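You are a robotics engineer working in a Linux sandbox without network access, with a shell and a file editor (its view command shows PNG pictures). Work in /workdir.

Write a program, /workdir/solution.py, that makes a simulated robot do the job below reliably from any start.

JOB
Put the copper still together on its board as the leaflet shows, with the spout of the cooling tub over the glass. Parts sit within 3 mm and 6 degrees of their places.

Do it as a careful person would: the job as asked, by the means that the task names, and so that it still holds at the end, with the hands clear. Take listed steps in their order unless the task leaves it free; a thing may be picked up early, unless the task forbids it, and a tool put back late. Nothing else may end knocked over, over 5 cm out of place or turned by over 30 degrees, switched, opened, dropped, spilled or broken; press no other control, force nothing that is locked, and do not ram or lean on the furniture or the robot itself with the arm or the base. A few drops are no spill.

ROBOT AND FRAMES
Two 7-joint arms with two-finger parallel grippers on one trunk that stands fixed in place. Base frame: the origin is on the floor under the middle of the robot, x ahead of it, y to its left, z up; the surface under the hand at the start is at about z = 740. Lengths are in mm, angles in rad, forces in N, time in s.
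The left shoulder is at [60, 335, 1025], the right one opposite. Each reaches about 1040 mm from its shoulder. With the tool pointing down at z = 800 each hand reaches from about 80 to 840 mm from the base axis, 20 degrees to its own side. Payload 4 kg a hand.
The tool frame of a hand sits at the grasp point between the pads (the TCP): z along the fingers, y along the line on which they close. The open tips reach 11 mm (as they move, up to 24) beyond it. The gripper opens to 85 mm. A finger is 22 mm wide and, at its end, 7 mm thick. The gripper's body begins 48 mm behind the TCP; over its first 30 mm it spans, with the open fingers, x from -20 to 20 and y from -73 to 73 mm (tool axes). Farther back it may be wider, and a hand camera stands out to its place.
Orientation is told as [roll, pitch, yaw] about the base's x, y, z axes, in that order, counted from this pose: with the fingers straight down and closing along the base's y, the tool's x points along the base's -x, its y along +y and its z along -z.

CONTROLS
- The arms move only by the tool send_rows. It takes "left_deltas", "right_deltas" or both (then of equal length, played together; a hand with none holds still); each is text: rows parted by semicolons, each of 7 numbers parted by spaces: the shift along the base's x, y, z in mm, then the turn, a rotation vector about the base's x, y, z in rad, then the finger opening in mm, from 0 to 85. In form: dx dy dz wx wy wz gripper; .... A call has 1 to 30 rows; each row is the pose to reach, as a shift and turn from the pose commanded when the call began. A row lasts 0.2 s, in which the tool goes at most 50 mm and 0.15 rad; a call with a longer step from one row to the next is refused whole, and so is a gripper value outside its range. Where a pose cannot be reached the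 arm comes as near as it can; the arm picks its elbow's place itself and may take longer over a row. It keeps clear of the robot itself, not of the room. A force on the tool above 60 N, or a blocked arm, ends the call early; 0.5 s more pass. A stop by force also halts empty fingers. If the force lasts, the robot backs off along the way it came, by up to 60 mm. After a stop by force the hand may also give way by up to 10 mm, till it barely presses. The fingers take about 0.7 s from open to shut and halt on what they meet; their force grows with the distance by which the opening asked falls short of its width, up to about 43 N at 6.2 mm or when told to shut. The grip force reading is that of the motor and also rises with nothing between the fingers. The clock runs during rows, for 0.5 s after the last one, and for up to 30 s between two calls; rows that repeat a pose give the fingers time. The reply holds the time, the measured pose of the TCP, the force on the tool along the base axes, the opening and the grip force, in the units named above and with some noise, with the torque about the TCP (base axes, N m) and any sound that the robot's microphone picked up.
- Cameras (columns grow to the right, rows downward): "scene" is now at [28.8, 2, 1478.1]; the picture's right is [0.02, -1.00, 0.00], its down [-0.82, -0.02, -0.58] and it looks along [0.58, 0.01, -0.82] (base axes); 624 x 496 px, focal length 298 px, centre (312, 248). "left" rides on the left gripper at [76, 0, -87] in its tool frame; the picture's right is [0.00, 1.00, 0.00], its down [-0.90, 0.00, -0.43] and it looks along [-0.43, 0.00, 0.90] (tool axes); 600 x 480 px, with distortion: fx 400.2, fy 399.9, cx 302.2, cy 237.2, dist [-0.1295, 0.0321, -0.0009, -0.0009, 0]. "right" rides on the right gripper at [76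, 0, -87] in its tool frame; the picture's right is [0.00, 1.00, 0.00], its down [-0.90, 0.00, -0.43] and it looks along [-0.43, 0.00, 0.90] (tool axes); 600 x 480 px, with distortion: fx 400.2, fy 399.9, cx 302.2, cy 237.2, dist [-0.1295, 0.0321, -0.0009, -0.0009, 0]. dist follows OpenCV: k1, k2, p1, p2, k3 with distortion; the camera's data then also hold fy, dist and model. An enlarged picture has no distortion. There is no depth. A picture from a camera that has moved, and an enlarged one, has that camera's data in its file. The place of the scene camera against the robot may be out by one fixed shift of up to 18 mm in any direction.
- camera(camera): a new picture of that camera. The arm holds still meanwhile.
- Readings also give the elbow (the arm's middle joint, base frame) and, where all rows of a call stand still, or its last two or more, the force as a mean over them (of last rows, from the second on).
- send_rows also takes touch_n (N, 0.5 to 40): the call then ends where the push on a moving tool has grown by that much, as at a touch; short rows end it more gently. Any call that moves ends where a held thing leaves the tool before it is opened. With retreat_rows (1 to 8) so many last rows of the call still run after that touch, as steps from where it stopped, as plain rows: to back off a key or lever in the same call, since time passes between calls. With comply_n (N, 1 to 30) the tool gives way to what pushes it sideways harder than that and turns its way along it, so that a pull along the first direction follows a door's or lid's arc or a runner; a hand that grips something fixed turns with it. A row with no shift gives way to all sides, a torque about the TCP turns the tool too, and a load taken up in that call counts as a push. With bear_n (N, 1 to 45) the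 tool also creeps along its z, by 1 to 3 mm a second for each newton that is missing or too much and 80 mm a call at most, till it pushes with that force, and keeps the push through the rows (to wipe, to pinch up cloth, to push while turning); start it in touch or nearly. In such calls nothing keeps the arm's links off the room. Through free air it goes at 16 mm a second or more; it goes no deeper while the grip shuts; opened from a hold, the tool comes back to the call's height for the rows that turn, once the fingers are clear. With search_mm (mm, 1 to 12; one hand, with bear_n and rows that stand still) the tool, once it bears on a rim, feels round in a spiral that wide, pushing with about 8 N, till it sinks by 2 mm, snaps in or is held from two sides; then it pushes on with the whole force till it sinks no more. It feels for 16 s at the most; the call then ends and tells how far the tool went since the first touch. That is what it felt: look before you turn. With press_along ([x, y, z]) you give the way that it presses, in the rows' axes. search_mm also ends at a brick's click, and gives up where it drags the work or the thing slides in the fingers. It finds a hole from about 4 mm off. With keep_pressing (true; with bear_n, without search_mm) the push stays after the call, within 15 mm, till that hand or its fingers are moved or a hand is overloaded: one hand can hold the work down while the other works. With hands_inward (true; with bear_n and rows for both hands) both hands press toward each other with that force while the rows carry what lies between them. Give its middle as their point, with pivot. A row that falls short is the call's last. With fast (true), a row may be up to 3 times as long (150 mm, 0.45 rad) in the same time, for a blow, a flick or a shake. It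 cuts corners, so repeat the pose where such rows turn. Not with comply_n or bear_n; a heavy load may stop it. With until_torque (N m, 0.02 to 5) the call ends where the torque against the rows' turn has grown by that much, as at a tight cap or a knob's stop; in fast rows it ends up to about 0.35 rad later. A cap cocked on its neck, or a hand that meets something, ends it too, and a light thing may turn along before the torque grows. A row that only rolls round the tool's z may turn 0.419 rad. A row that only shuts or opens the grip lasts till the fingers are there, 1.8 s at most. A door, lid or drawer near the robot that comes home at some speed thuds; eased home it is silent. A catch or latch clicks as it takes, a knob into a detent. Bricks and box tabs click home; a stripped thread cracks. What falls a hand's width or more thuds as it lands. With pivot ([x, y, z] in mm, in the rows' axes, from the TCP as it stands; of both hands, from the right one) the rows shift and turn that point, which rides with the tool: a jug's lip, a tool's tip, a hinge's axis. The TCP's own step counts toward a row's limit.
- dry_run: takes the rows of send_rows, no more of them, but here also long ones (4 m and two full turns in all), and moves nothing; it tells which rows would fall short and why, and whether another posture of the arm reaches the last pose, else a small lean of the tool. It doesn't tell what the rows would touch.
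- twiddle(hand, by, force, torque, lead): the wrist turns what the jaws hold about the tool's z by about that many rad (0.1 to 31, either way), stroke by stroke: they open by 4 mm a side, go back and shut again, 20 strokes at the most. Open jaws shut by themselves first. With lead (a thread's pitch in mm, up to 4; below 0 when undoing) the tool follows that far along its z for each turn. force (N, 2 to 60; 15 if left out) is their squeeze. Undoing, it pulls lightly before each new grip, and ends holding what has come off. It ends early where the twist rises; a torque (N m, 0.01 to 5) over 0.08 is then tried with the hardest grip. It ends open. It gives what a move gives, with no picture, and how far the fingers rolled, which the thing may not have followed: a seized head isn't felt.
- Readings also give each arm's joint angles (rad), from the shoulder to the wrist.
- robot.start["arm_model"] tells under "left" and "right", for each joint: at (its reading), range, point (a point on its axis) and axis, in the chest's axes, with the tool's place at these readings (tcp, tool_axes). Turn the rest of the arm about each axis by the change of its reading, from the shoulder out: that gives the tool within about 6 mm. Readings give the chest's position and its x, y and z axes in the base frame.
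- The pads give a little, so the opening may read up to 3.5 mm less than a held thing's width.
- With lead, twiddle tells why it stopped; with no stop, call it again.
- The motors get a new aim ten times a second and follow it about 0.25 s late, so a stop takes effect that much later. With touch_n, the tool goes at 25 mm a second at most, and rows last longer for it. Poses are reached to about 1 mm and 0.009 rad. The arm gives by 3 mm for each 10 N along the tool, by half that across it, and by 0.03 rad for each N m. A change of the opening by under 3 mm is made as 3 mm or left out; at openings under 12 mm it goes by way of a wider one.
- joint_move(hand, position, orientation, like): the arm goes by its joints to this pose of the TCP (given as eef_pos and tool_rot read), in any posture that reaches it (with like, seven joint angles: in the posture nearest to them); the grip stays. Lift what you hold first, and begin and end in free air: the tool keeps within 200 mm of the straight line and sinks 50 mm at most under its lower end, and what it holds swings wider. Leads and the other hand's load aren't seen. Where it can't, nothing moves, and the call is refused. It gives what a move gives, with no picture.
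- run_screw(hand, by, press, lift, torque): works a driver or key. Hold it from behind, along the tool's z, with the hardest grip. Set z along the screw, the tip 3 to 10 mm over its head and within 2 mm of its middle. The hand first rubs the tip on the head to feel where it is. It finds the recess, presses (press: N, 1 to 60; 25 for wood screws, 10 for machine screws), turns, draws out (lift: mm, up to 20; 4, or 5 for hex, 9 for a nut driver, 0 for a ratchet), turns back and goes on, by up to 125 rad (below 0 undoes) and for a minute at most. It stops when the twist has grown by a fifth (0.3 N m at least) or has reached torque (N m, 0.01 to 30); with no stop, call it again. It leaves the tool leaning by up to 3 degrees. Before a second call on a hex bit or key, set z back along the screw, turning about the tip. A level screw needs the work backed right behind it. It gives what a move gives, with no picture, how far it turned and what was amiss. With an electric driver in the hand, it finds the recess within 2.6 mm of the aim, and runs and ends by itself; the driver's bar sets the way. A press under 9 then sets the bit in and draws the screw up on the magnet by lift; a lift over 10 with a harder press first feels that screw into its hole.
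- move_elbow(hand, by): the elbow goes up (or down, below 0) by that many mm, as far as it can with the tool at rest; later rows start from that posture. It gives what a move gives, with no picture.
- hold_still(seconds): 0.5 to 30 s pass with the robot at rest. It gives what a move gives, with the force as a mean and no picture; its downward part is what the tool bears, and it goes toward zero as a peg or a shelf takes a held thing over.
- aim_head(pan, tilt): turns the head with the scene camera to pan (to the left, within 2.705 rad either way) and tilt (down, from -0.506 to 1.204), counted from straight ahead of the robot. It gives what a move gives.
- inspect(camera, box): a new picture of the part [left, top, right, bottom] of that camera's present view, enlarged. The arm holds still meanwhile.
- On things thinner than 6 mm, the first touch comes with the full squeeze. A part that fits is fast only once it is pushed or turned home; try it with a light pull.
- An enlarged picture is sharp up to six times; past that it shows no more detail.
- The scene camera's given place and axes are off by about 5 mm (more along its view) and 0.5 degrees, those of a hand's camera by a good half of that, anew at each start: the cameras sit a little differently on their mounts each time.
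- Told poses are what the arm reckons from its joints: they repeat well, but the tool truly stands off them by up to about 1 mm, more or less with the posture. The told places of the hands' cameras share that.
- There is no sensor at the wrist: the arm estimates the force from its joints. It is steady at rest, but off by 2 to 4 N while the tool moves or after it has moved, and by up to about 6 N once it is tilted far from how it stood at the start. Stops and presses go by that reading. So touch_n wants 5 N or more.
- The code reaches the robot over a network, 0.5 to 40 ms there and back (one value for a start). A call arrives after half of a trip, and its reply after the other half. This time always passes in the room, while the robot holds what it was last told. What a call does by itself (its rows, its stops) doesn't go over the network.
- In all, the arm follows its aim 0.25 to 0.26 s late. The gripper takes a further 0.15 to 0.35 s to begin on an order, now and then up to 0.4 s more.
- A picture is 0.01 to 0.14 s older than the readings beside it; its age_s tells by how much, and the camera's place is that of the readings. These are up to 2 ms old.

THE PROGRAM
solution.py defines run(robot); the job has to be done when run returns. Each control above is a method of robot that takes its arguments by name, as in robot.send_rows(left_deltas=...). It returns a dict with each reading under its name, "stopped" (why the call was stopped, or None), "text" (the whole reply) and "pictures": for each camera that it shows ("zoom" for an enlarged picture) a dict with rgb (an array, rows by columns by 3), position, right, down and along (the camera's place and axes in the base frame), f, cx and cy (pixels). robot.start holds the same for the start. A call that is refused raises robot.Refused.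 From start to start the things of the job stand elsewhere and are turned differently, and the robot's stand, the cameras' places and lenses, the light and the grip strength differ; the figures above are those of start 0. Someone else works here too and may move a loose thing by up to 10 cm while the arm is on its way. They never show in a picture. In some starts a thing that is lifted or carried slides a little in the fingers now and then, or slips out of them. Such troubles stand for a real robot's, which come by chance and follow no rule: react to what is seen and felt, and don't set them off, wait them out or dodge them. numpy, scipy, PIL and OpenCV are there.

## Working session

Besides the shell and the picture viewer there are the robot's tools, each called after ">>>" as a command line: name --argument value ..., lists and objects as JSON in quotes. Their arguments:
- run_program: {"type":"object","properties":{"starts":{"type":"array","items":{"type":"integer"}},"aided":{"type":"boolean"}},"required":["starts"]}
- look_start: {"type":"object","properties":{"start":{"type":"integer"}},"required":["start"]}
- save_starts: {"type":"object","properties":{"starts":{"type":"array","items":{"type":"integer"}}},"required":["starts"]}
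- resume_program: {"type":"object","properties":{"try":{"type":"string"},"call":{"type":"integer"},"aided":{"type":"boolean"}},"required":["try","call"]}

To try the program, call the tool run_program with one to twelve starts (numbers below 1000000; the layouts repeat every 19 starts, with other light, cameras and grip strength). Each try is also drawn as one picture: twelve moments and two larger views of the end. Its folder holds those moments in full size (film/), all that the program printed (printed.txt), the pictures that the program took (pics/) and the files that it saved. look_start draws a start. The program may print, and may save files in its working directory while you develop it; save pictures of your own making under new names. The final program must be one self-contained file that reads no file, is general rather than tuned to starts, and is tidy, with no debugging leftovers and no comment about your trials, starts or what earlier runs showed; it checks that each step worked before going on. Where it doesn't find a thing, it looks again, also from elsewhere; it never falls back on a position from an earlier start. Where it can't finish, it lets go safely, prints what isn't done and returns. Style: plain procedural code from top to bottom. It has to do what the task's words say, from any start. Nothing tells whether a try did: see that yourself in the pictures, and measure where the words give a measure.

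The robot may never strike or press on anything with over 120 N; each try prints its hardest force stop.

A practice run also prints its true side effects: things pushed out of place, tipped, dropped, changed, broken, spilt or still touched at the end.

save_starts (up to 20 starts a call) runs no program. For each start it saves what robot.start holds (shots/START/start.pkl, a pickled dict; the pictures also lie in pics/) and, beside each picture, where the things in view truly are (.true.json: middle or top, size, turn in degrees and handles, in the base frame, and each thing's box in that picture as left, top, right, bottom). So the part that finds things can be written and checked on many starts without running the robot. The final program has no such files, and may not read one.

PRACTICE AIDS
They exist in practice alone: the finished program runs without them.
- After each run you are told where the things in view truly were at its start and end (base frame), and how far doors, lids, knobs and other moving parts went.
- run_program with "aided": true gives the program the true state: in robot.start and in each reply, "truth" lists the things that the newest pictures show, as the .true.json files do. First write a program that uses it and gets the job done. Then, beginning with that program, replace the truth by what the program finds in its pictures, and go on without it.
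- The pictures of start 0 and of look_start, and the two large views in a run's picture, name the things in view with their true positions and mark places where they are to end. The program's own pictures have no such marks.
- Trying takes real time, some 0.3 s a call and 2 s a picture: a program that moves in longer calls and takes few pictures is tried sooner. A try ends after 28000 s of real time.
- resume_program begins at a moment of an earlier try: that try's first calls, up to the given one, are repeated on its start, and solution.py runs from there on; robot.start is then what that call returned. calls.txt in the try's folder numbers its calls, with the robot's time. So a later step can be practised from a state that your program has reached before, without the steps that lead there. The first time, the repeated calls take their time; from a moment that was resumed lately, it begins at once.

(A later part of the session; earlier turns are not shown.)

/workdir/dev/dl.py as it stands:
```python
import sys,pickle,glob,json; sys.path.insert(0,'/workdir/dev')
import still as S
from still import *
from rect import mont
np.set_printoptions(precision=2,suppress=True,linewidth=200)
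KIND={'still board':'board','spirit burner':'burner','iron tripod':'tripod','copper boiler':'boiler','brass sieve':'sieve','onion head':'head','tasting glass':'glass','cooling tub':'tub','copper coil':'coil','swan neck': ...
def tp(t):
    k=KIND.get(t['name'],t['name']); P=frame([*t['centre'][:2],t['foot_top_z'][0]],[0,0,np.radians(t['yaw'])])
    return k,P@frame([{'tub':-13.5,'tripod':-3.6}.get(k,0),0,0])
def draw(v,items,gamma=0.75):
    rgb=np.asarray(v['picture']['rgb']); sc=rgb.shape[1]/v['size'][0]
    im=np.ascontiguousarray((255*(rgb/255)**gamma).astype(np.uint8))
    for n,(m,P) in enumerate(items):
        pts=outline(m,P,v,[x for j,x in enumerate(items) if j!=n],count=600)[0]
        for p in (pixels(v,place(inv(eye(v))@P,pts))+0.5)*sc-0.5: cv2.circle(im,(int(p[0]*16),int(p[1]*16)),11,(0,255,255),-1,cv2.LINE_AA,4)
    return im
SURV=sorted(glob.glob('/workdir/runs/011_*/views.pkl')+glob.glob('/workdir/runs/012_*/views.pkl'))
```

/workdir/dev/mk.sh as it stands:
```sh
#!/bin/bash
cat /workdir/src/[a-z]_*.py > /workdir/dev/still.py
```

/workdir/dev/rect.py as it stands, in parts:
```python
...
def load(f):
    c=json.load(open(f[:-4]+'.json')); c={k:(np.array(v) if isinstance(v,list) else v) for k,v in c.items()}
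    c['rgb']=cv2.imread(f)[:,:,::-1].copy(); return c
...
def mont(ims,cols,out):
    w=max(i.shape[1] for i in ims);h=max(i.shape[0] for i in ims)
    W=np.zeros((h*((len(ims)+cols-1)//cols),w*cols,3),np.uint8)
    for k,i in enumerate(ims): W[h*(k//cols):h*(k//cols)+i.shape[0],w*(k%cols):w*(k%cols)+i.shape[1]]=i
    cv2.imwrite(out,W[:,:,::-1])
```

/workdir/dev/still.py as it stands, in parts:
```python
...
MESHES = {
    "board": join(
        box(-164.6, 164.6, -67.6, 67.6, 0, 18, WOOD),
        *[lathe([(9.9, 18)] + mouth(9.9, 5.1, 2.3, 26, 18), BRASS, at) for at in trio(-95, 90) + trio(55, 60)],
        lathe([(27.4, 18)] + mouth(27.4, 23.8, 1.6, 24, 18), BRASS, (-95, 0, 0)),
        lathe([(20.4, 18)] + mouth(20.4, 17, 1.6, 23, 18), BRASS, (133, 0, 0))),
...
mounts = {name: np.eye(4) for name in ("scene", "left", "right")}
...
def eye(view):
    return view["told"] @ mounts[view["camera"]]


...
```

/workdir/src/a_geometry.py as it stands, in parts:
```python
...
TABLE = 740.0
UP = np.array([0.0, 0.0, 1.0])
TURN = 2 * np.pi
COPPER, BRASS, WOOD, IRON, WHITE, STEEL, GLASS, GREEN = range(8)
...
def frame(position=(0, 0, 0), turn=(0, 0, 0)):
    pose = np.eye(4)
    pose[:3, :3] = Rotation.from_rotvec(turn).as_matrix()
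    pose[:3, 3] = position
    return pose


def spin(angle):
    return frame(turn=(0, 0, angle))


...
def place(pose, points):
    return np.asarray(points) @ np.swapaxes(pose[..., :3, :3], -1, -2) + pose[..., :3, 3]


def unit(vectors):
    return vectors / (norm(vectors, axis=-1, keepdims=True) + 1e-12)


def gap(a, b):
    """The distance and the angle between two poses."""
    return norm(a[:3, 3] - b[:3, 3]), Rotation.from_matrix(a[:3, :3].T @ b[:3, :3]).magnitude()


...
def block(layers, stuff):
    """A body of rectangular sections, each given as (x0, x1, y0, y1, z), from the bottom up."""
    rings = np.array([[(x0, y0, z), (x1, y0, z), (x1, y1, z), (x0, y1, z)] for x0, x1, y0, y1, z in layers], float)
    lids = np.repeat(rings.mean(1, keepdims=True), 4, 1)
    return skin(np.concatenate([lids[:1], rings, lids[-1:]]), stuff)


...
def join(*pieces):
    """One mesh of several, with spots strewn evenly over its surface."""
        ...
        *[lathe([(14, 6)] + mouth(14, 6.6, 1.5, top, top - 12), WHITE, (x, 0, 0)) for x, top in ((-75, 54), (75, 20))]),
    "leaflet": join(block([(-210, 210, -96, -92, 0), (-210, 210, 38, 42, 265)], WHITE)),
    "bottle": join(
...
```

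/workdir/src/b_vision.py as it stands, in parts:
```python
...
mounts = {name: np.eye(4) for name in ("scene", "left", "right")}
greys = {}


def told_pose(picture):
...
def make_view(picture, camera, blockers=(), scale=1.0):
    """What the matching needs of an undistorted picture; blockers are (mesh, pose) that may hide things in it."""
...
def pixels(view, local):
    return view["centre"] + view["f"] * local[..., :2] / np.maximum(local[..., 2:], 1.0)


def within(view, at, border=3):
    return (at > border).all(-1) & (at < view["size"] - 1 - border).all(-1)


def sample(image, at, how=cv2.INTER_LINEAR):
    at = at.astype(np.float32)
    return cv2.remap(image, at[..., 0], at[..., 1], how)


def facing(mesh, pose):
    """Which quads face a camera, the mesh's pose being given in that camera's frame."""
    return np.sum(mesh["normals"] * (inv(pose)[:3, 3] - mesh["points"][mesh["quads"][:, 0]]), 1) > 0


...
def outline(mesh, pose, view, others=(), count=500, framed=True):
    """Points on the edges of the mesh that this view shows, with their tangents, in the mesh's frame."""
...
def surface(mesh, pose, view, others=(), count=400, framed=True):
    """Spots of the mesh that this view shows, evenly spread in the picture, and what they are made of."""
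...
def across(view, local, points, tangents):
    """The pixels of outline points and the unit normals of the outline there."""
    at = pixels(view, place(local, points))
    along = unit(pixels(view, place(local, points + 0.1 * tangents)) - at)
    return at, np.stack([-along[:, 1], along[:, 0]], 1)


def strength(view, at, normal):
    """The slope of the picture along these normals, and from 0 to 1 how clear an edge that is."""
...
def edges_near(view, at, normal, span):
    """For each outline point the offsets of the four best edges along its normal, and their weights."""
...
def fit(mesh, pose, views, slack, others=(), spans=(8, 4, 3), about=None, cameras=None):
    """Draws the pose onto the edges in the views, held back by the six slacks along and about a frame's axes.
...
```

View /workdir/pics/a.png

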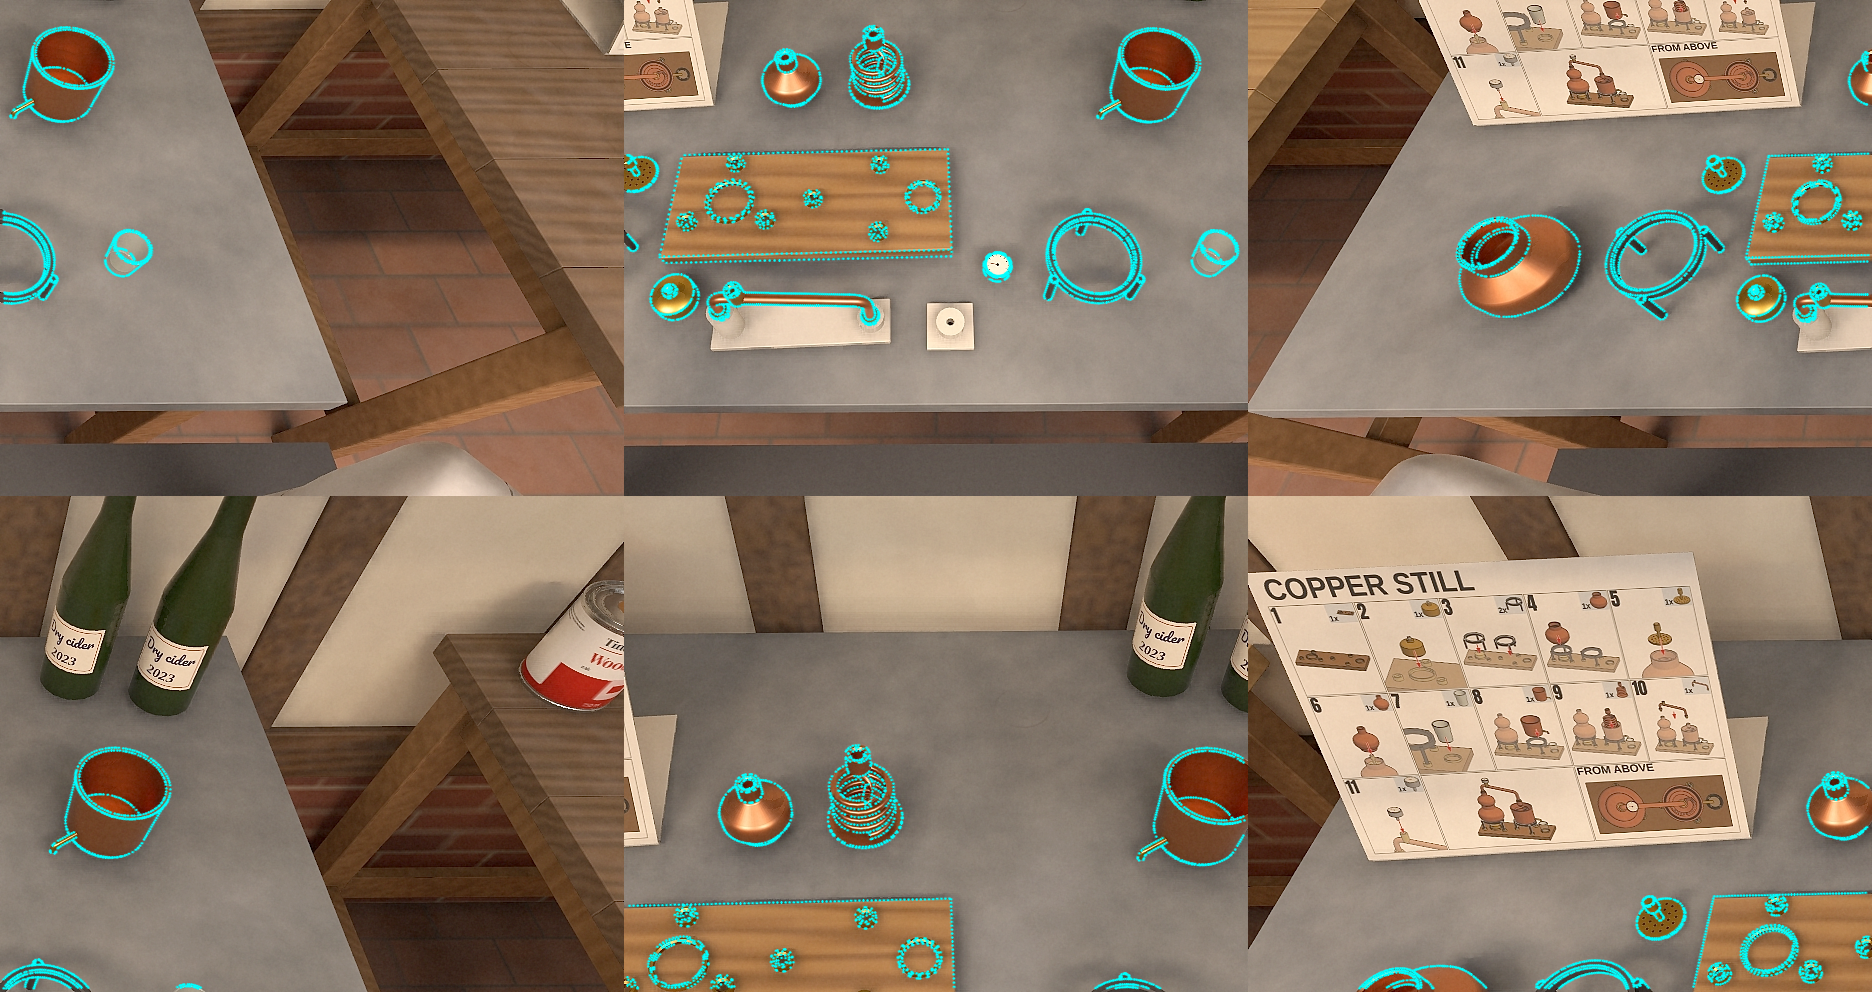

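```bash
cd /workdir/dev; cat > t2.py <<'E'
from dl import *
MM=pickle.load(open('scenemounts.pkl','rb'))
names='copper brass wood iron white steel glass green table'.split()
data={k:[] for k in names}
for f in SURV:
    o,T=pickle.load(open(f,'rb')); vs=[make_view(p,'scene') for p in o[1:]]; S.mounts['scene']=MM[f]
    items=[tp(t) for t in T if t['name'] in KIND and t['name']!='cider bottle']
    v0=make_view(o[0],'scene')
    g=np.stack(np.meshgrid(np.arange(330,640,10.),np.arange(-450,450,10.),[740.]),-1).reshape(-1,1,3)
    lev=sample(v0['level'],pixels(v0,place(inv(eye(v0)),g))); grey=np.median(lev.reshape(-1,3),0)
    print(f.split('/')[3],np.exp(grey)-6,end=' ')
    row={}
    for v in vs:
        for n,(k,P) in enumerate(items):
            sp,st=surface(MESHES[k],P,v,[(MESHES[a],b) for j,(a,b) in enumerate(items) if j!=n])
            if len(sp)<5: continue
            l=sample(v['level'],pixels(v,place(inv(eye(v))@P,sp))[None])[0]-grey
            for s in set(st): data[names[s]].append(l[st==s]); row.setdefault(names[s],[]).append(l[st==s])
        gg=g[:,0]; gg=gg[np.all([norm(gg[:,:2]-P[:2,3],axis=1)>MESHES[k]['radius']+40 for k,P in items],0)]
        at=pixels(v,place(inv(eye(v)),gg)); at=at[within(v,at)]
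        if len(at): l=sample(v['level'],at[None])[0]-grey; data['table'].append(l); row.setdefault('table',[]).append(l)
    F=lambda l:np.c_[l[:,1],l[:,0]-l[:,1],l[:,1]-l[:,2]]
    print(*[k+str(np.median(F(np.vstack(row[k])),0)) for k in('copper','brass','wood','glass','table')])
cols=dict(copper=(255,80,40),brass=(255,255,0),wood=(0,160,0),iron=(90,90,255),white=(255,255,255),steel=(255,0,255),glass=(0,255,255),table=(128,128,128))
im=np.zeros((500,1500,3),np.uint8)
for k in names:
    if not data[k]: continue
    x=F(np.vstack(data[k])); print(k,len(x),np.percentile(x,[5,25,50,75,95],axis=0).T.round(2).tolist())
    for p in x[np.random.permutation(len(x))[:2500]]:
        cv2.circle(im,(int(100+p[1]*300),int(400-p[2]*230)),0,cols[k])
        cv2.circle(im,(int(600+p[1]*300),int(170-p[0]*140)),0,cols[k])
        if k in('glass','table'): cv2.circle(im,(int(1250+p[1]*1500),int(250-p[2]*1500)),0,cols[k])
mont([im],1,'/workdir/pics/b.png')
E
python3 t2.py
```

```text
011_start0 [117.94 104.42  99.7 ] copper[-0.65  0.52  0.47] brass[-0.32  0.3   1.05] wood[-0.14  0.29  0.46] glass[ 0.16 -0.07  0.03] table[ 0.03 -0.04  0.  ]
011_start1 [113.5  105.38  97.24] copper[-0.59  0.51  0.44] brass[-0.44  0.35  1.19] wood[-0.15  0.32  0.49] glass[ 0.2  -0.05  0.04] table[ 0.09 -0.02 -0.01]
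011_start2 [89.39 74.93 66.75] copper[-0.57  0.53  0.45] brass[-0.38  0.29  1.07] wood[-0.02  0.3   0.47] glass[ 0.23 -0.06  0.02] table[ 0.05 -0.04 -0.03]
011_start6 [111.64 114.31 114.47] copper[-0.6   0.5   0.42] brass[-0.39  0.28  1.01] wood[-0.03  0.28  0.45] glass[ 0.24 -0.08  0.01] table[ 0.09 -0.05 -0.04]
012_start22 [132.03 117.55 107.76] copper[-0.57  0.5   0.43] brass[-0.43  0.29  1.05] wood[-0.1   0.28  0.47] glass[ 0.2  -0.07  0.02] table[ 0.06 -0.04 -0.01]
012_start23 [128.37 112.03 100.8 ] copper[-0.55  0.48  0.43] brass[-0.35  0.29  1.05] wood[-0.09  0.28  0.46] glass[ 0.24 -0.08  0.02] table[ 0.12 -0.06 -0.02]
012_start24 [109.47  98.39  89.24] copper[-0.6   0.5   0.45] brass[-0.49  0.3   1.18] wood[-0.07  0.28  0.47] glass[ 0.29 -0.08  0.01] table[ 0.11 -0.06 -0.02]
012_start26 [110.53  97.63  90.24] copper[-0.61  0.5   0.44] brass[-0.54  0.32  1.09] wood[-0.1   0.29  0.46] glass[ 0.2  -0.08  0.02] table[ 0.07 -0.05 -0.04]
012_start27 [119.08 102.39  85.22] copper[-0.66  0.5   0.47] brass[-0.33  0.29  1.1 ] wood[-0.1   0.28  0.47] glass[ 0.27 -0.09 -0.  ] table[ 0.15 -0.07 -0.06]
012_start28 [125.39 112.56 100.92] copper[-0.56  0.5   0.43] brass[-0.54  0.32  1.09] wood[-0.05  0.29  0.46] glass[ 0.25 -0.07  0.01] table[ 0.12 -0.04 -0.01]
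012_start29 [145.95 134.36 115.75] copper[-0.54  0.49  0.42] brass[-0.46  0.31  1.09] wood[-0.07  0.28  0.44] glass[ 0.23 -0.07  0.  ] table[ 0.09 -0.05 -0.02]
012_start30 [123.97 106.7   92.83] copper[-0.63  0.5   0.43] brass[-0.44  0.3   1.06] wood[-0.06  0.27  0.45] glass[ 0.18 -0.09  0.01] table[ 0.11 -0.06 -0.05]
012_start31 [111.31 102.25  93.6 ] copper[-0.68  0.51  0.46] brass[-0.31  0.28  1.08] wood[-0.12  0.28  0.45] glass[ 0.2  -0.08  0.02] table[ 0.12 -0.06 -0.03]
012_start32 [111.96 103.48  92.48] copper[-0.62  0.52  0.45] brass[-0.47  0.29  1.12] wood[-0.06  0.29  0.45] glass[ 0.2  -0.07  0.01] table[ 0.06 -0.05 -0.04]
012_start34 [114.06 104.65  98.59] copper[-0.57  0.51  0.45] brass[-0.5   0.31  1.12] wood[-0.1   0.31  0.48] glass[ 0.2  -0.05  0.04] table[ 0.07 -0.03 -0.01]
012_start36 [112.38  95.78  83.13] copper[-0.64  0.52  0.48] brass[-0.38  0.31  1.09] wood[-0.06  0.29  0.46] glass[ 0.3  -0.07  0.02] table[ 0.11 -0.05 -0.02]
copper 39807 [[-1.36, -0.81, -0.6, -0.3, 0.55], [0.14, 0.4, 0.51, 0.59, 1.06], [0.16, 0.33, 0.45, 0.56, 0.95]]
brass 22489 [[-0.7, -0.54, -0.41, -0.25, 0.35], [0.08, 0.23, 0.3, 0.33, 0.4], [0.32, 0.85, 1.08, 1.23, 1.47]]
wood 12540 [[-0.57, -0.19, -0.08, 0.01, 0.1], [0.24, 0.27, 0.29, 0.31, 0.34], [0.37, 0.44, 0.46, 0.49, 0.62]]
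iron 18864 [[-1.12, -0.88, -0.72, -0.57, -0.38], [-0.04, -0.02, -0.0, 0.01, 0.04], [-0.05, -0.03, -0.01, 0.0, 0.02]]
white 7307 [[0.26, 0.59, 0.67, 0.74, 0.85], [-0.08, -0.05, -0.04, -0.01, 0.03], [-0.07, 0.01, 0.03, 0.04, 0.07]]
steel 3899 [[-0.3, -0.2, -0.05, 0.26, 0.6], [-0.07, -0.05, -0.04, -0.02, 0.01], [-0.06, -0.03, -0.01, 0.01, 0.05]]
glass 6581 [[0.03, 0.14, 0.22, 0.28, 0.34], [-0.09, -0.08, -0.07, -0.06, -0.04], [-0.01, 0.01, 0.02, 0.03, 0.04]]
table 24567 [[-0.06, 0.04, 0.09, 0.14, 0.22], [-0.07, -0.06, -0.05, -0.04, -0.01], [-0.06, -0.04, -0.02, -0.01, 0.01]]
```

View /workdir/pics/b.png

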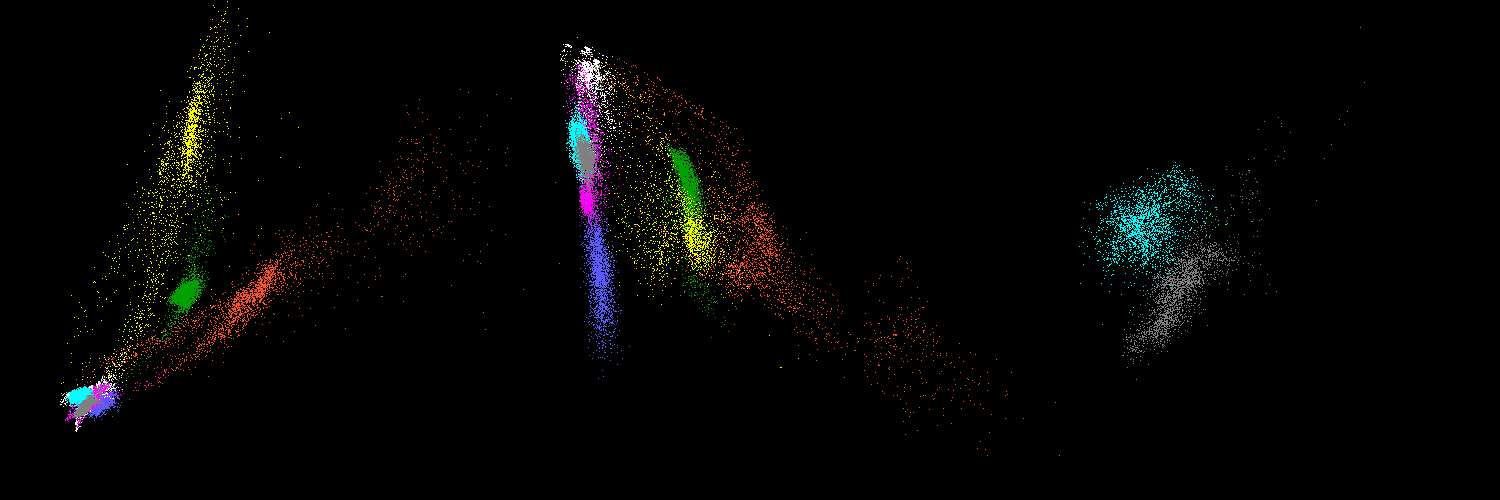

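```bash
cd /workdir; python3 - <<'E'
s=open('src/a_geometry.py').read()
s=s.replace('''"leaflet": join(block([(-210, 210, -96, -92, 0), (-210, 210, 38, 42, 265)], WHITE)),''','''"leaflet": join(block([(-210, 210, -96, 96, 0), (-210, 210, -1, 1, 265)], WHITE)),''')
open('src/a_geometry.py','w').write(s)
s=open('src/b_vision.py').read()
s+='''

def on_table(step, x=(150, 1000), y=(-760, 760)):
    return np.stack(np.meshgrid(np.arange(*x, step), np.arange(*y, step), [TABLE]), -1).reshape(-1, 3)


def learn_grey(views):
    """The colour that the table has in this camera: the commonest one where the table should be."""
    levels = []
    for view in views:
        at = pixels(view, place(inv(eye(view)), on_table(8, (280, 800), (-480, 480))))
        levels.append(sample(view["level"], at[:, None])[within(view, at), 0])
    levels = np.vstack(levels)
    levels = levels[levels[:, 0] - levels[:, 2] <= np.percentile(levels[:, 0] - levels[:, 2], 25) + 0.2]
    greys[views[0]["camera"]] = np.median(levels, 0)


def ramp(values, low, high):
    return np.clip((values - low) / (high - low), 0, 1)


def tints(view):
    """For each pixel and each stuff, from 0 to 1, how well the colour suits it."""
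    if "tints" not in view:
        red, light, blue = np.moveaxis(view["level"] - greys[view["camera"]], -1, 0)
        warm, yellow = red - light, light - blue
        hue, vivid = np.degrees(np.arctan2(yellow, warm)), np.hypot(warm, yellow)
        dull, metal = ramp(vivid, 0.3, 0.18), ramp(vivid, 0.12, 0.25)
        green = cv2.GaussianBlur(yellow - 1.2 * warm, (0, 0), 1.5)
        view["tints"] = np.dstack([
            metal * ramp(hue, 15, 25) * ramp(hue, 56, 48),
            metal * ramp(hue, 57, 64) * ramp(hue, 98, 88),
            metal * ramp(hue, 45, 50) * ramp(hue, 70, 62),
            dull * ramp(light, -0.3, -0.5),
            dull * ramp(light, 0.1, 0.3),
            dull * ramp(light, -0.9, -0.6),
            dull * ramp(green, 0.015, 0.045) * ramp(light, 0.55, 0.4) * ramp(light, -0.6, -0.4),
            ramp(light, -0.3, -0.6) * ramp(green, 0.12, 0.25) * ramp(warm, 0.1, 0)])
    return view["tints"]


def unexplained(view, others):
    """The tints without those that the known things account for."""
    left = [np.ascontiguousarray(layer) for layer in np.moveaxis(tints(view), -1, 0)]
    for mesh, pose in others:
        local = inv(eye(view)) @ pose
        corner = place(local, mesh["points"])[mesh["quads"]]
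        keep = facing(mesh, local) & (corner[..., 2].min(1) > 20)
        for quad, stuff in zip(np.round(pixels(view, corner[keep])).astype(np.int32), mesh["stuff"][keep]):
            cv2.fillConvexPoly(left[stuff], quad, 0.0)
    return np.dstack(left)


def tint_at(view, layers, at, stuff):
    x, y = np.moveaxis(np.clip(at + 0.5, 0, view["size"] - 1).astype(int), -1, 0)
    return layers[y, x, stuff] * within(view, at, 0)


def shifted_pixels(view, pose, points, shifts):
    to_eye = inv(eye(view))
    return pixels(view, place(to_eye @ pose, points) + (shifts @ to_eye[:3, :3].T)[:, None])


def edge_scores(mesh, pose, view, shifts, others=(), framed=True):
    """How well the mesh's edges lie on the picture's, for each shift of the pose."""
    points, tangents = outline(mesh, pose, view, others, 200, framed)
    if len(points) < 12:
        return np.zeros(len(shifts))
    normal = across(view, inv(eye(view)) @ pose, points, tangents)[1]
    return np.concatenate([strength(view, shifted_pixels(view, pose, points, some), normal)[1].mean(1)
                           for some in np.array_split(shifts, len(shifts) // 4000 + 1)])


def match(mesh, pose, view, others=()):
    """How well edges and colours bear out the mesh at this pose, and the share of it that the view shows."""
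    points, tangents = outline(mesh, pose, view, others)
    spots, stuff = surface(mesh, pose, view, others)
    if len(points) < 12 or len(spots) < 5:
        return 0.0, 0.0, 0.0
    local = inv(eye(view)) @ pose
    offsets, weights = edges_near(view, *across(view, local, points, tangents), 3)
    edges = (weights * np.exp(-0.5 * (offsets / 1.2) ** 2)).max(1).mean()
    colour = tint_at(view, tints(view), pixels(view, place(local, spots)), stuff).mean()
    return edges, colour, len(spots) / len(surface(mesh, pose, view, framed=False)[0])


def rescaled(view, middle, per_mm):
    """The view at no more than so many pixels per mm at that point."""
    now = view["f"] / max(place(inv(eye(view)), middle)[2], 60)
    scale = 2 ** (np.round(2 * np.log2(per_mm / now)) / 2)
    if scale >= 1:
        return view
    if scale not in view:
        view[scale] = make_view(view["picture"], view["camera"], view["blockers"], scale)
    return view[scale]


def search(mesh, attitudes, spots, step, view, others):
    """The best (score, pose) of the mesh in one of these attitudes at one of these spots, a step apart."""
    spots = spots[within(view, pixels(view, place(inv(eye(view)), spots + mesh["middle"][2] * UP)))]
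    if not len(spots):
        return 0.0, None
    coarse = rescaled(view, spots.mean(0), 1.7 / step)
    layers = unexplained(coarse, others)
    lens = eye(view)[:3, 3]
    cell = 0.25 * norm(lens - spots.mean(0))
    found = []
    for attitude in attitudes:
        frontal = mesh["normals"][mesh["spot_quads"][:600]] @ attitude[:3, :3].T @ unit(lens - spots.mean(0))
        chosen = np.flatnonzero(frontal > np.linspace(0.1, 1, 600))
        left, total = spots, np.zeros(len(spots))
        for first, last, least in ((0, 4, 0.2), (4, 16, 0.3), (16, 80, 0.4)):
            some = chosen[first:last]
            at = shifted_pixels(coarse, attitude, mesh["spots"][some], left)
            total = total + tint_at(coarse, layers, at, mesh["stuff"][mesh["spot_quads"][some]]).sum(1)
            keep = total > least * len(chosen[:last])
            left, total = left[keep], total[keep]
        cells = np.floor(left[:, :2] / cell) @ [1, 1000]
        for number in np.unique(cells):
            near, colour = left[cells == number], total[cells == number] / len(chosen[:80])
            middle = near[np.argmax(colour)]
            scores = colour * edge_scores(mesh, frame(middle) @ attitude, coarse, near - middle, framed=False)
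            found.append((scores.max(), frame(near[np.argmax(scores)]) @ attitude))
    tried, best = [], (0.0, None)
    for score, pose in sorted(found, key=lambda item: -item[0]):
        if len(tried) < 6 and not any(np.all(np.less(gap(pose, other), (4 * step, 0.3))) for other in tried):
            tried.append(pose)
            level = frame(pose[:3, 3])
            pose = fit(mesh, pose, [coarse], (2 * step, 2 * step, 0, 0, 0, 0.1), others, (4, 3), level)
            fine = rescaled(view, pose[:3, 3], 3.4 / step)
            pose = fit(mesh, pose, [fine], (step, step, 0, 0, 0, 0.05), others, (4, 3), level)
            edges, colour, share = match(mesh, pose, fine, others)
            best = max(best, (edges * colour * min(1.0, 1.5 * share), pose), key=lambda item: item[0])
    return best
'''
open('src/b_vision.py','w').write(s)
E
dev/mk.sh; cd dev; cat >> dl.py <<'E'
def stitch(pics,f=900.):
    c=pics[0]; H,W=c['rgb'].shape[:2]
    lo=np.array([-min(c['cx']/c['f'],1.2),-0.68]); hi=np.array([min(c['cx']/c['f'],1.2),0.5]); size=((hi-lo)*f).astype(int); cx,cy=-lo*f
    out=np.zeros((size[1],size[0],3),np.uint8)
    for p in pics:
        s=f/p['f']; M=np.array([[s,0,cx-0.5-s*(p['cx']-0.5)],[0,s,cy-0.5-s*(p['cy']-0.5)]])
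        cv2.warpAffine(np.ascontiguousarray(p['rgb']),M,tuple(map(int,size)),out,cv2.INTER_CUBIC,cv2.BORDER_TRANSPARENT)
    return dict(c,rgb=out,f=f,cx=cx,cy=cy)
E
cat > t3.py <<'E'
from dl import *
import time
MM=pickle.load(open('scenemounts.pkl','rb'))
ORDER=[('board',6,72,1),('leaflet',10,None,1),('bottle',6,1,1),('bottle',6,1,1),('pipe rest',4,60,1),('thermometer rest',3,6,4),('tub',3,1,1),('boiler',3,1,1),('coil',3,4,1),('head',3,1,1),('neck',3,90,1),('tripod',3,12,3),('tripod',3,12,3),('burner',2.5,1,1),('sieve',2.5,1,1),('thermometer',2.5,1,1),('glass',2.5,1,1)]
cal=len(sys.argv)>1 and sys.argv[1]=='cal'
for f in SURV[int(sys.argv[2]):int(sys.argv[3])]:
    o,T=pickle.load(open(f,'rb')); v=make_view(stitch(o),'scene'); S.mounts['scene']=MM[f] if cal else np.eye(4); learn_grey([v])
    items=[tp(t) for t in T]; known=[]; line=[]; t00=time.time()
    for k,step,n,sym in ORDER:
        t0=time.time()
        att=[spin(a) for a in (np.radians(np.arange(-120,-59,3)) if n is None else np.arange(n)*TURN/n/sym)]
        sc,P=search(MESHES[k],att,on_table(step),step,v,known)
        if P is None: line.append(k[:6]+' NONE'); continue
        tr=[norm(P[:2,3]-Q[:2,3]) for kk,Q in items if kk==k]
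        e,c,sh=match(MESHES[k],P,rescaled(v,P[:3,3],3.4/step),known)
        known.append((MESHES[k],P))
        sc2=search(MESHES[k],att,on_table(step),step,v,known)[0] if len(sys.argv)>4 else 0
        line.append('%s %.2f(%.2f %.2f)%s %s %.1fs'%(k[:6],sc,e,c,' 2nd %.2f'%sc2 if sc2 else '','%.0f'%min(tr) if tr else '-',time.time()-t0))
    print(f.split('/')[3],'%.0fs'%(time.time()-t00),' | '.join(line))
    mont([draw(v,known)],1,'/workdir/pics/s_%s.png'%f.split('/')[3])
E
python3 t3.py raw 0 2
```

```text
011_start0 89s board 0.61(0.63 0.97) 16 8.3s | leafle 0.44(0.60 0.73) - 1.4s | bottle 0.35(0.54 0.64) - 0.4s | bottle 0.33(0.54 0.61) - 0.1s | pipe r 0.54(0.57 0.94) - 9.7s | thermo 0.70(0.74 0.94) - 1.8s | tub 0.81(0.81 1.00) 17 1.2s | boiler 0.63(0.68 0.93) 12 1.4s | coil 0.60(0.62 0.95) 19 5.4s | head 0.73(0.74 0.98) 17 1.2s | neck 0.52(0.60 0.86) 12 49.9s | tripod 0.75(0.80 0.94) 20 2.2s | tripod 0.74(0.77 0.96) 12 2.2s | burner 0.72(0.76 0.95) 14 0.3s | sieve 0.72(0.76 0.96) 15 0.3s | thermo 0.65(0.70 0.94) 16 2.9s | glass 0.65(0.65 0.99) 18 0.5s
011_start1 107s board 0.62(0.64 0.96) 16 8.0s | leafle 0.31(0.43 0.72) - 1.2s | bottle 0.31(0.50 0.62) - 0.1s | bottle 0.29(0.47 0.61) - 0.1s | pipe r 0.51(0.54 0.94) - 10.7s | thermo 0.70(0.72 0.97) - 1.7s | tub 0.65(0.66 0.99) 17 1.6s | boiler 0.60(0.65 0.92) 19 1.4s | coil 0.59(0.61 0.97) 16 4.9s | head 0.64(0.70 0.91) 16 1.4s | neck 0.63(0.69 0.92) 18 67.0s | tripod 0.72(0.76 0.95) 16 2.5s | tripod 0.66(0.70 0.94) 17 2.5s | burner 0.66(0.71 0.92) 17 0.3s | sieve 0.65(0.67 0.97) 16 0.2s | thermo 0.64(0.68 0.94) 16 2.8s | glass 0.53(0.55 0.97) 17 0.4s
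```

```bash
cd /workdir; python3 - <<'E'
s=open('src/b_vision.py').read()
s=s.replace('''def on_table(step, x=(150, 1000), y=(-760, 760)):
    return np.stack(np.meshgrid(np.arange(*x, step), np.arange(*y, step), [TABLE]), -1).reshape(-1, 3)
''','''def grid(low, high, step):
    return np.stack(np.meshgrid(np.arange(low[0], high[0], step), np.arange(low[1], high[1], step), [TABLE],
                                indexing="ij"), -1)[:, :, 0]


def on_table(spots, border=0):
    return (np.abs(place(inv(table["pose"]), spots)[..., :2]) < table["half"] - border).all(-1)


def table_spots(step):
    spots = grid((50, -1000), (1200, 1000), step)
    return spots[on_table(spots)]


def learn_table(view):
    """The rectangle of the table top, from where the view shows its grey."""
    spots = grid((50, -1000), (1200, 1000), 4)
    at = pixels(view, place(inv(eye(view)), spots))
    red, light, blue = np.moveaxis(sample(view["level"], at) - greys[view["camera"]], -1, 0)
    bare = within(view, at) & (np.hypot(red - light, light - blue) < 0.11) & (light > -0.4) & (light < 0.3)
    bare = cv2.morphologyEx(bare.astype(np.uint8), cv2.MORPH_OPEN, np.ones((7, 7), np.uint8))
    labels = cv2.connectedComponents(cv2.dilate(bare, np.ones((5, 5), np.uint8)))[1] * bare
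    top = labels == 1 + np.argmax(np.bincount(labels.ravel(), minlength=2)[1:])
    middle, size, angle = cv2.minAreaRect(spots[top, :2].astype(np.float32))
    table.update(pose=frame((*middle, TABLE), (0, 0, np.radians(angle))), half=np.array(size) / 2)
''').replace("on_table(8, (280, 800), (-480, 480))","grid((280, -480), (800, 480), 8)").replace('''[:, None])[within(view, at), 0])''',''')[within(view, at)])''').replace("greys = {}\n","greys = {}\ntable = {}\n")
open('src/b_vision.py','w').write(s)
s=open('dev/t3.py').read()
s=s.replace("on_table(step)","table_spots(step)").replace("learn_grey([v])","learn_grey([v]); learn_table(v); print(table['pose'][:2,3],table['half'],end=' ')").replace("'%s %.2f(%.2f %.2f)%s %s %.1fs'%(k[:6],sc,e,c,' 2nd %.2f'%sc2 if sc2 else '','%.0f'%min(tr) if tr else '-',time.time()-t0)","'%s %.2f/%.2f %s'%(k[:4],sc,sc2,'%.0f'%min(tr) if tr else '-')").replace("' | '","'|'")
open('dev/t3.py','w').write(s)
E
dev/mk.sh; cd dev; export OMP_NUM_THREADS=1; (python3 t3.py raw 0 8 x > /tmp/o1 &  python3 t3.py raw 8 16 x > /tmp/o2; wait); cat /tmp/o1 /tmp/o2
```

```text
Still running in the background as job /tmp/bash_jobs.1000/196c629ebf54 (pid 2244).
```

```bash
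cat /tmp/o1 /tmp/o2; ls -la /workdir/pics; ps aux | grep t3; free -m
```

```text
total 43276
drwxr-xr-x 2 agent agent    4096 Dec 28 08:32 .
drwxr-xr-x 8 agent agent    4096 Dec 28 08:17 ..
-rw-r--r-- 1 agent agent 2766221 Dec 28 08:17 a.png
-rw-r--r-- 1 agent agent   50929 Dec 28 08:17 b.png
-rw-r--r-- 1 agent agent 2707727 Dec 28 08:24 s_011_start0.png
-rw-r--r-- 1 agent agent 2854190 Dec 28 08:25 s_011_start1.png
-rw-r--r-- 1 agent agent 2911675 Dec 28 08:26 s_011_start2.png
-rw-r--r-- 1 agent agent 2179731 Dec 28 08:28 s_011_start6.png
-rw-r--r-- 1 agent agent 2374131 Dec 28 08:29 s_012_start22.png
-rw-r--r-- 1 agent agent 2317135 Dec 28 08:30 s_012_start23.png
-rw-r--r-- 1 agent agent 2846964 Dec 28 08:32 s_012_start24.png
-rw-r--r-- 1 agent agent 2600104 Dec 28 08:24 s_012_start27.png
-rw-r--r-- 1 agent agent 2587480 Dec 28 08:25 s_012_start28.png
-rw-r--r-- 1 agent agent 2403179 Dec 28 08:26 s_012_start29.png
-rw-r--r-- 1 agent agent 2103215 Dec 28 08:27 s_012_start30.png
-rw-r--r-- 1 agent agent 2851654 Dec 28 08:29 s_012_start31.png
-rw-r--r-- 1 agent agent 2421287 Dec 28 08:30 s_012_start32.png
-rw-r--r-- 1 agent agent 2447914 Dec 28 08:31 s_012_start34.png
-rw-r--r-- 1 agent agent 1884571 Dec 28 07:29 scenes0.png
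-rw-r--r-- 1 agent agent 1821661 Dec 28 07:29 scenes1.png
-rw-r--r-- 1 agent agent 2134555 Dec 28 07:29 scenes2.png
agent     2381  0.0  0.0   4320  2656 ?        S    08:32   0:00 grep t3
               total        used        free      shared  buff/cache   available
Mem:            3984        1608        2203          13         392        2376
Swap:              0           0           0
```

```bash
cat /tmp/o1 /tmp/o2; cd /workdir/dev; python3 -m cProfile -s tottime t3.py raw 0 1 | head -22 | cut -c1-150
```

```text
[660.   2.] [390. 650.] 011_start0 76s boar 0.61/0.02 16|leaf 0.44/0.19 -|bott 0.35/0.35 -|bott 0.35/0.00 -|pipe 0.54/0.04 -|ther 0.70/0.00 -|tub 0.81/0.17 17|boil 0.64/0.21 12|coil 0.59/0.13 20|head 0.73/0.19 17|neck 0.52/0.19 12|trip 0.75/0.74 20|trip 0.74/0.13 12|burn 0.72/0.23 14|siev 0.72/0.00 15|ther 0.65/0.33 16|glas 0.65/0.18 18
[706.  72.] [368. 648.] 011_start1 73s boar 0.61/0.03 16|leaf 0.35/0.13 -|bott 0.31/0.29 -|bott 0.29/0.00 -|pipe 0.51/0.21 -|ther 0.70/0.18 -|tub 0.65/0.20 17|boil 0.60/0.19 19|coil 0.59/0.15 16|head 0.64/0.22 16|neck 0.63/0.18 18|trip 0.72/0.66 16|trip 0.66/0.12 17|burn 0.66/0.29 17|siev 0.65/0.00 16|ther 0.64/0.31 16|glas 0.53/0.09 17
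[543.47 -55.5 ] [647.23 360.96] 011_start2 75s boar 0.65/0.00 12|leaf 0.37/0.13 -|bott 0.37/0.33 -|bott 0.33/0.00 -|pipe 0.52/0.19 -|ther 0.67/0.00 -|tub 0.68/0.15 14|boil 0.56/0.19 10|coil 0.65/0.13 13|head 0.65/0.21 11|neck 0.67/0.26 8|trip 0.72/0.68 14|trip 0.68/0.11 10|burn 0.67/0.34 8|siev 0.67/0.00 10|ther 0.63/0.43 16|glas 0.53/0.11 14
[576.36 -71.9 ] [647.75 363.81] 011_start6 78s boar 0.67/0.00 26|leaf 0.40/0.11 -|bott 0.38/0.35 -|bott 0.35/0.00 -|pipe 0.54/0.14 -|ther 0.68/0.06 -|tub 0.72/0.18 25|boil 0.60/0.22 28|coil 0.63/0.15 27|head 0.66/0.18 27|neck 0.70/0.12 28|trip 0.74/0.67 23|trip 0.67/0.14 28|burn 0.68/0.40 30|siev 0.67/0.00 27|ther 0.63/0.44 24|glas 0.63/0.11 23
[592.1    1.98] [645.56 361.  ] 012_start22 75s boar 0.64/0.00 10|leaf 0.40/0.13 -|bott 0.30/0.28 -|bott 0.28/0.00 -|pipe 0.56/0.22 -|ther 0.69/0.00 -|tub 0.65/0.20 15|boil 0.55/0.18 9|coil 0.63/0.16 13|head 0.61/0.22 10|neck 0.57/0.26 6|trip 0.69/0.68 7|trip 0.68/0.14 11|burn 0.66/0.43 7|siev 0.64/0.00 9|ther 0.65/0.26 13|glas 0.52/0.09 13
[600.  10.] [646. 358.] 012_start23 80s boar 0.63/0.03 7|leaf 0.37/0.11 -|bott 0.29/0.28 -|bott 0.28/0.00 -|pipe 0.54/0.21 -|ther 0.72/0.00 -|tub 0.68/0.19 11|boil 0.58/0.22 7|coil 0.60/0.15 9|head 0.61/0.23 6|neck 0.63/0.16 8|trip 0.69/0.69 8|trip 0.69/0.15 7|burn 0.69/0.38 8|siev 0.69/0.01 8|ther 0.63/0.35 9|glas 0.62/0.15 10
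[604.39 108.82] [653.05 366.45] 012_start24 85s boar 0.64/0.00 7|leaf 0.32/0.15 -|bott 0.34/0.33 -|bott 0.33/0.00 -|pipe 0.53/0.00 -|ther 0.71/0.00 -|tub 0.74/0.17 6|boil 0.59/0.23 9|coil 0.63/0.15 7|head 0.68/0.18 6|neck 0.65/0.17 10|trip 0.70/0.69 7|trip 0.69/0.11 11|burn 0.62/0.34 10|siev 0.64/0.00 8|ther 0.60/0.35 7|glas 0.60/0.08 9
[616. -98.] [370. 654.] 012_start26 81s boar 0.66/0.00 7|leaf 0.38/0.14 -|bott 0.42/0.41 -|bott 0.41/0.00 -|pipe 0.52/0.03 -|ther 0.66/0.00 -|tub 0.68/0.17 12|boil 0.66/0.19 8|coil 0.63/0.14 9|head 0.71/0.15 9|neck 0.58/0.21 10|trip 0.75/0.69 8|trip 0.69/0.11 7|burn 0.74/0.31 7|siev 0.73/0.00 7|ther 0.63/0.43 5|glas 0.54/0.11 9
[608.  -2.] [654. 366.] 012_start27 73s boar 0.60/0.04 6|leaf 0.34/0.08 -|bott 0.37/0.37 -|bott 0.37/0.00 -|pipe 0.51/0.18 -|ther 0.71/0.00 -|tub 0.74/0.16 8|boil 0.60/0.20 7|coil 0.59/0.14 7|head 0.73/0.20 7|neck 0.54/0.23 9|trip 0.74/0.65 8|trip 0.65/0.14 4|burn 0.73/0.26 4|siev 0.72/0.00 6|ther 0.64/0.44 8|glas 0.64/0.12 8
[550. -68.] [652. 364.] 012_start28 67s boar 0.66/0.00 15|leaf 0.45/0.12 -|bott 0.44/0.40 -|bott 0.40/0.00 -|pipe 0.51/0.19 -|ther 0.68/0.00 -|tub 0.72/0.17 21|boil 0.61/0.22 13|coil 0.58/0.12 16|head 0.63/0.17 14|neck 0.63/0.15 13|trip 0.75/0.69 13|trip 0.69/0.12 21|burn 0.74/0.30 14|siev 0.70/0.00 13|ther 0.63/0.40 17|glas 0.65/0.11 17
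[603.86  99.93] [363.43 650.45] 012_start29 73s boar 0.63/0.03 3|leaf 0.34/0.10 -|bott 0.30/0.28 -|bott 0.28/0.00 -|pipe 0.53/0.02 -|ther 0.70/0.12 -|tub 0.68/0.17 4|boil 0.53/0.19 4|coil 0.62/0.11 2|head 0.60/0.12 2|neck 0.55/0.15 5|trip 0.70/0.67 6|trip 0.67/0.13 3|burn 0.63/0.28 4|siev 0.64/0.00 5|ther 0.56/0.39 7|glas 0.57/0.09 6
[572. -58.] [654. 366.] 012_start30 77s boar 0.69/0.00 15|leaf 0.43/0.13 -|bott 0.44/0.41 -|bott 0.41/0.00 -|pipe 0.53/0.00 -|ther 0.69/0.00 -|tub 0.76/0.18 17|boil 0.64/0.26 14|coil 0.64/0.15 15|head 0.69/0.20 15|neck 0.63/0.17 16|trip 0.75/0.72 13|trip 0.72/0.14 15|burn 0.69/0.38 13|siev 0.73/0.00 13|ther 0.63/0.42 16|glas 0.62/0.15 16
[666.  52.] [376. 660.] 012_start31 77s boar 0.60/0.03 8|leaf 0.41/0.09 -|bott 0.38/0.38 -|bott 0.38/0.00 -|pipe 0.48/0.00 -|ther 0.71/0.00 -|tub 0.69/0.15 15|boil 0.58/0.23 6|coil 0.60/0.14 13|head 0.72/0.12 11|neck 0.59/0.11 10|trip 0.63/0.59 12|trip 0.59/0.12 4|burn 0.70/0.24 9|siev 0.72/0.00 10|ther 0.59/0.38 12|glas 0.49/0.08 14
[552.  62.] [362. 650.] 012_start32 79s boar 0.66/0.00 13|leaf 0.38/0.11 -|bott 0.34/0.32 -|bott 0.32/0.00 -|pipe 0.52/0.21 -|ther 0.60/0.00 -|tub 0.69/0.15 13|boil 0.57/0.21 15|coil 0.62/0.13 12|head 0.69/0.11 14|neck 0.60/0.16 14|trip 0.69/0.69 15|trip 0.69/0.12 12|burn 0.67/0.37 14|siev 0.68/0.00 14|ther 0.65/0.41 13|glas 0.48/0.06 12
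[612.23  86.56] [367.12 652.99] 012_start34 81s boar 0.67/0.00 15|leaf 0.33/0.12 -|bott 0.36/0.36 -|bott 0.36/0.00 -|pipe 0.52/0.02 -|ther 0.73/0.00 -|tub 0.73/0.16 20|boil 0.58/0.19 10|coil 0.63/0.16 17|head 0.71/0.15 12|neck 0.58/0.17 15|trip 0.75/0.69 12|trip 0.69/0.15 18|burn 0.66/0.34 10|siev 0.68/0.00 14|ther 0.62/0.44 13|glas 0.53/0.13 18
[546. 142.] [654. 368.] 012_start36 98s boar 0.66/0.05 14|leaf 0.30/0.13 -|bott 0.44/0.43 -|bott 0.43/0.00 -|pipe 0.51/0.24 -|ther 0.71/0.09 -|tub 0.65/0.17 11|boil 0.63/0.19 17|coil 0.57/0.15 11|head 0.68/0.23 11|neck 0.59/0.20 11|trip 0.69/0.59 15|trip 0.59/0.12 14|burn 0.72/0.24 16|siev 0.70/0.00 15|ther 0.67/0.40 14|glas 0.54/0.07 15
[660.   2.] [390. 650.] 011_start0 50s boar 0.61/0.00 16|leaf 0.44/0.00 -|bott 0.35/0.00 -|bott 0.35/0.00 -|pipe 0.54/0.00 -|ther 0.70/0.00 -|tub 0.81
         3034304 function calls (3019599 primitive calls) in 51.641 seconds

   Ordered by: internal time

   ncalls  tottime  percall  cumtime  percall filename:lineno(function)
   104656   10.511    0.000   10.511    0.000 {method 'reduce' of 'numpy.ufunc' objects}
    14768    9.679    0.001    9.679    0.001 still.py:211(pixels)
     3209    5.380    0.002   15.016    0.005 still.py:443(shifted_pixels)
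      954    4.335    0.005   16.414    0.017 still.py:438(tint_at)
     3000    2.591    0.001    6.515    0.002 still.py:229(hidden)
     3836    2.268    0.001    2.268    0.001 _methods.py:98(_clip)
     3973    2.050    0.001    9.272    0.002 still.py:215(within)
     2767    1.543    0.001    1.543    0.001 {remap}
     2765    1.380    0.000    3.304    0.001 still.py:299(strength)
    46725    0.936    0.000    0.936    0.000 {method 'astype' of 'numpy.ndarray' objects}
       17    0.803    0.047   49.298    2.900 still.py:482(search)
     7062    0.706    0.000    0.706    0.000 {method 'nonzero' of 'numpy.ndarray' objects}
    26529    0.656    0.000    0.759    0.000 still.py:34(place)
       27    0.632    0.023    0.633    0.023 _shape_base_impl.py:676(dstack)
     2797    0.508    0.000    8.111    0.003 still.py:266(outline)
    19088    0.396    0.000    0.769    0.000 _linalg.py:557(inv)
```

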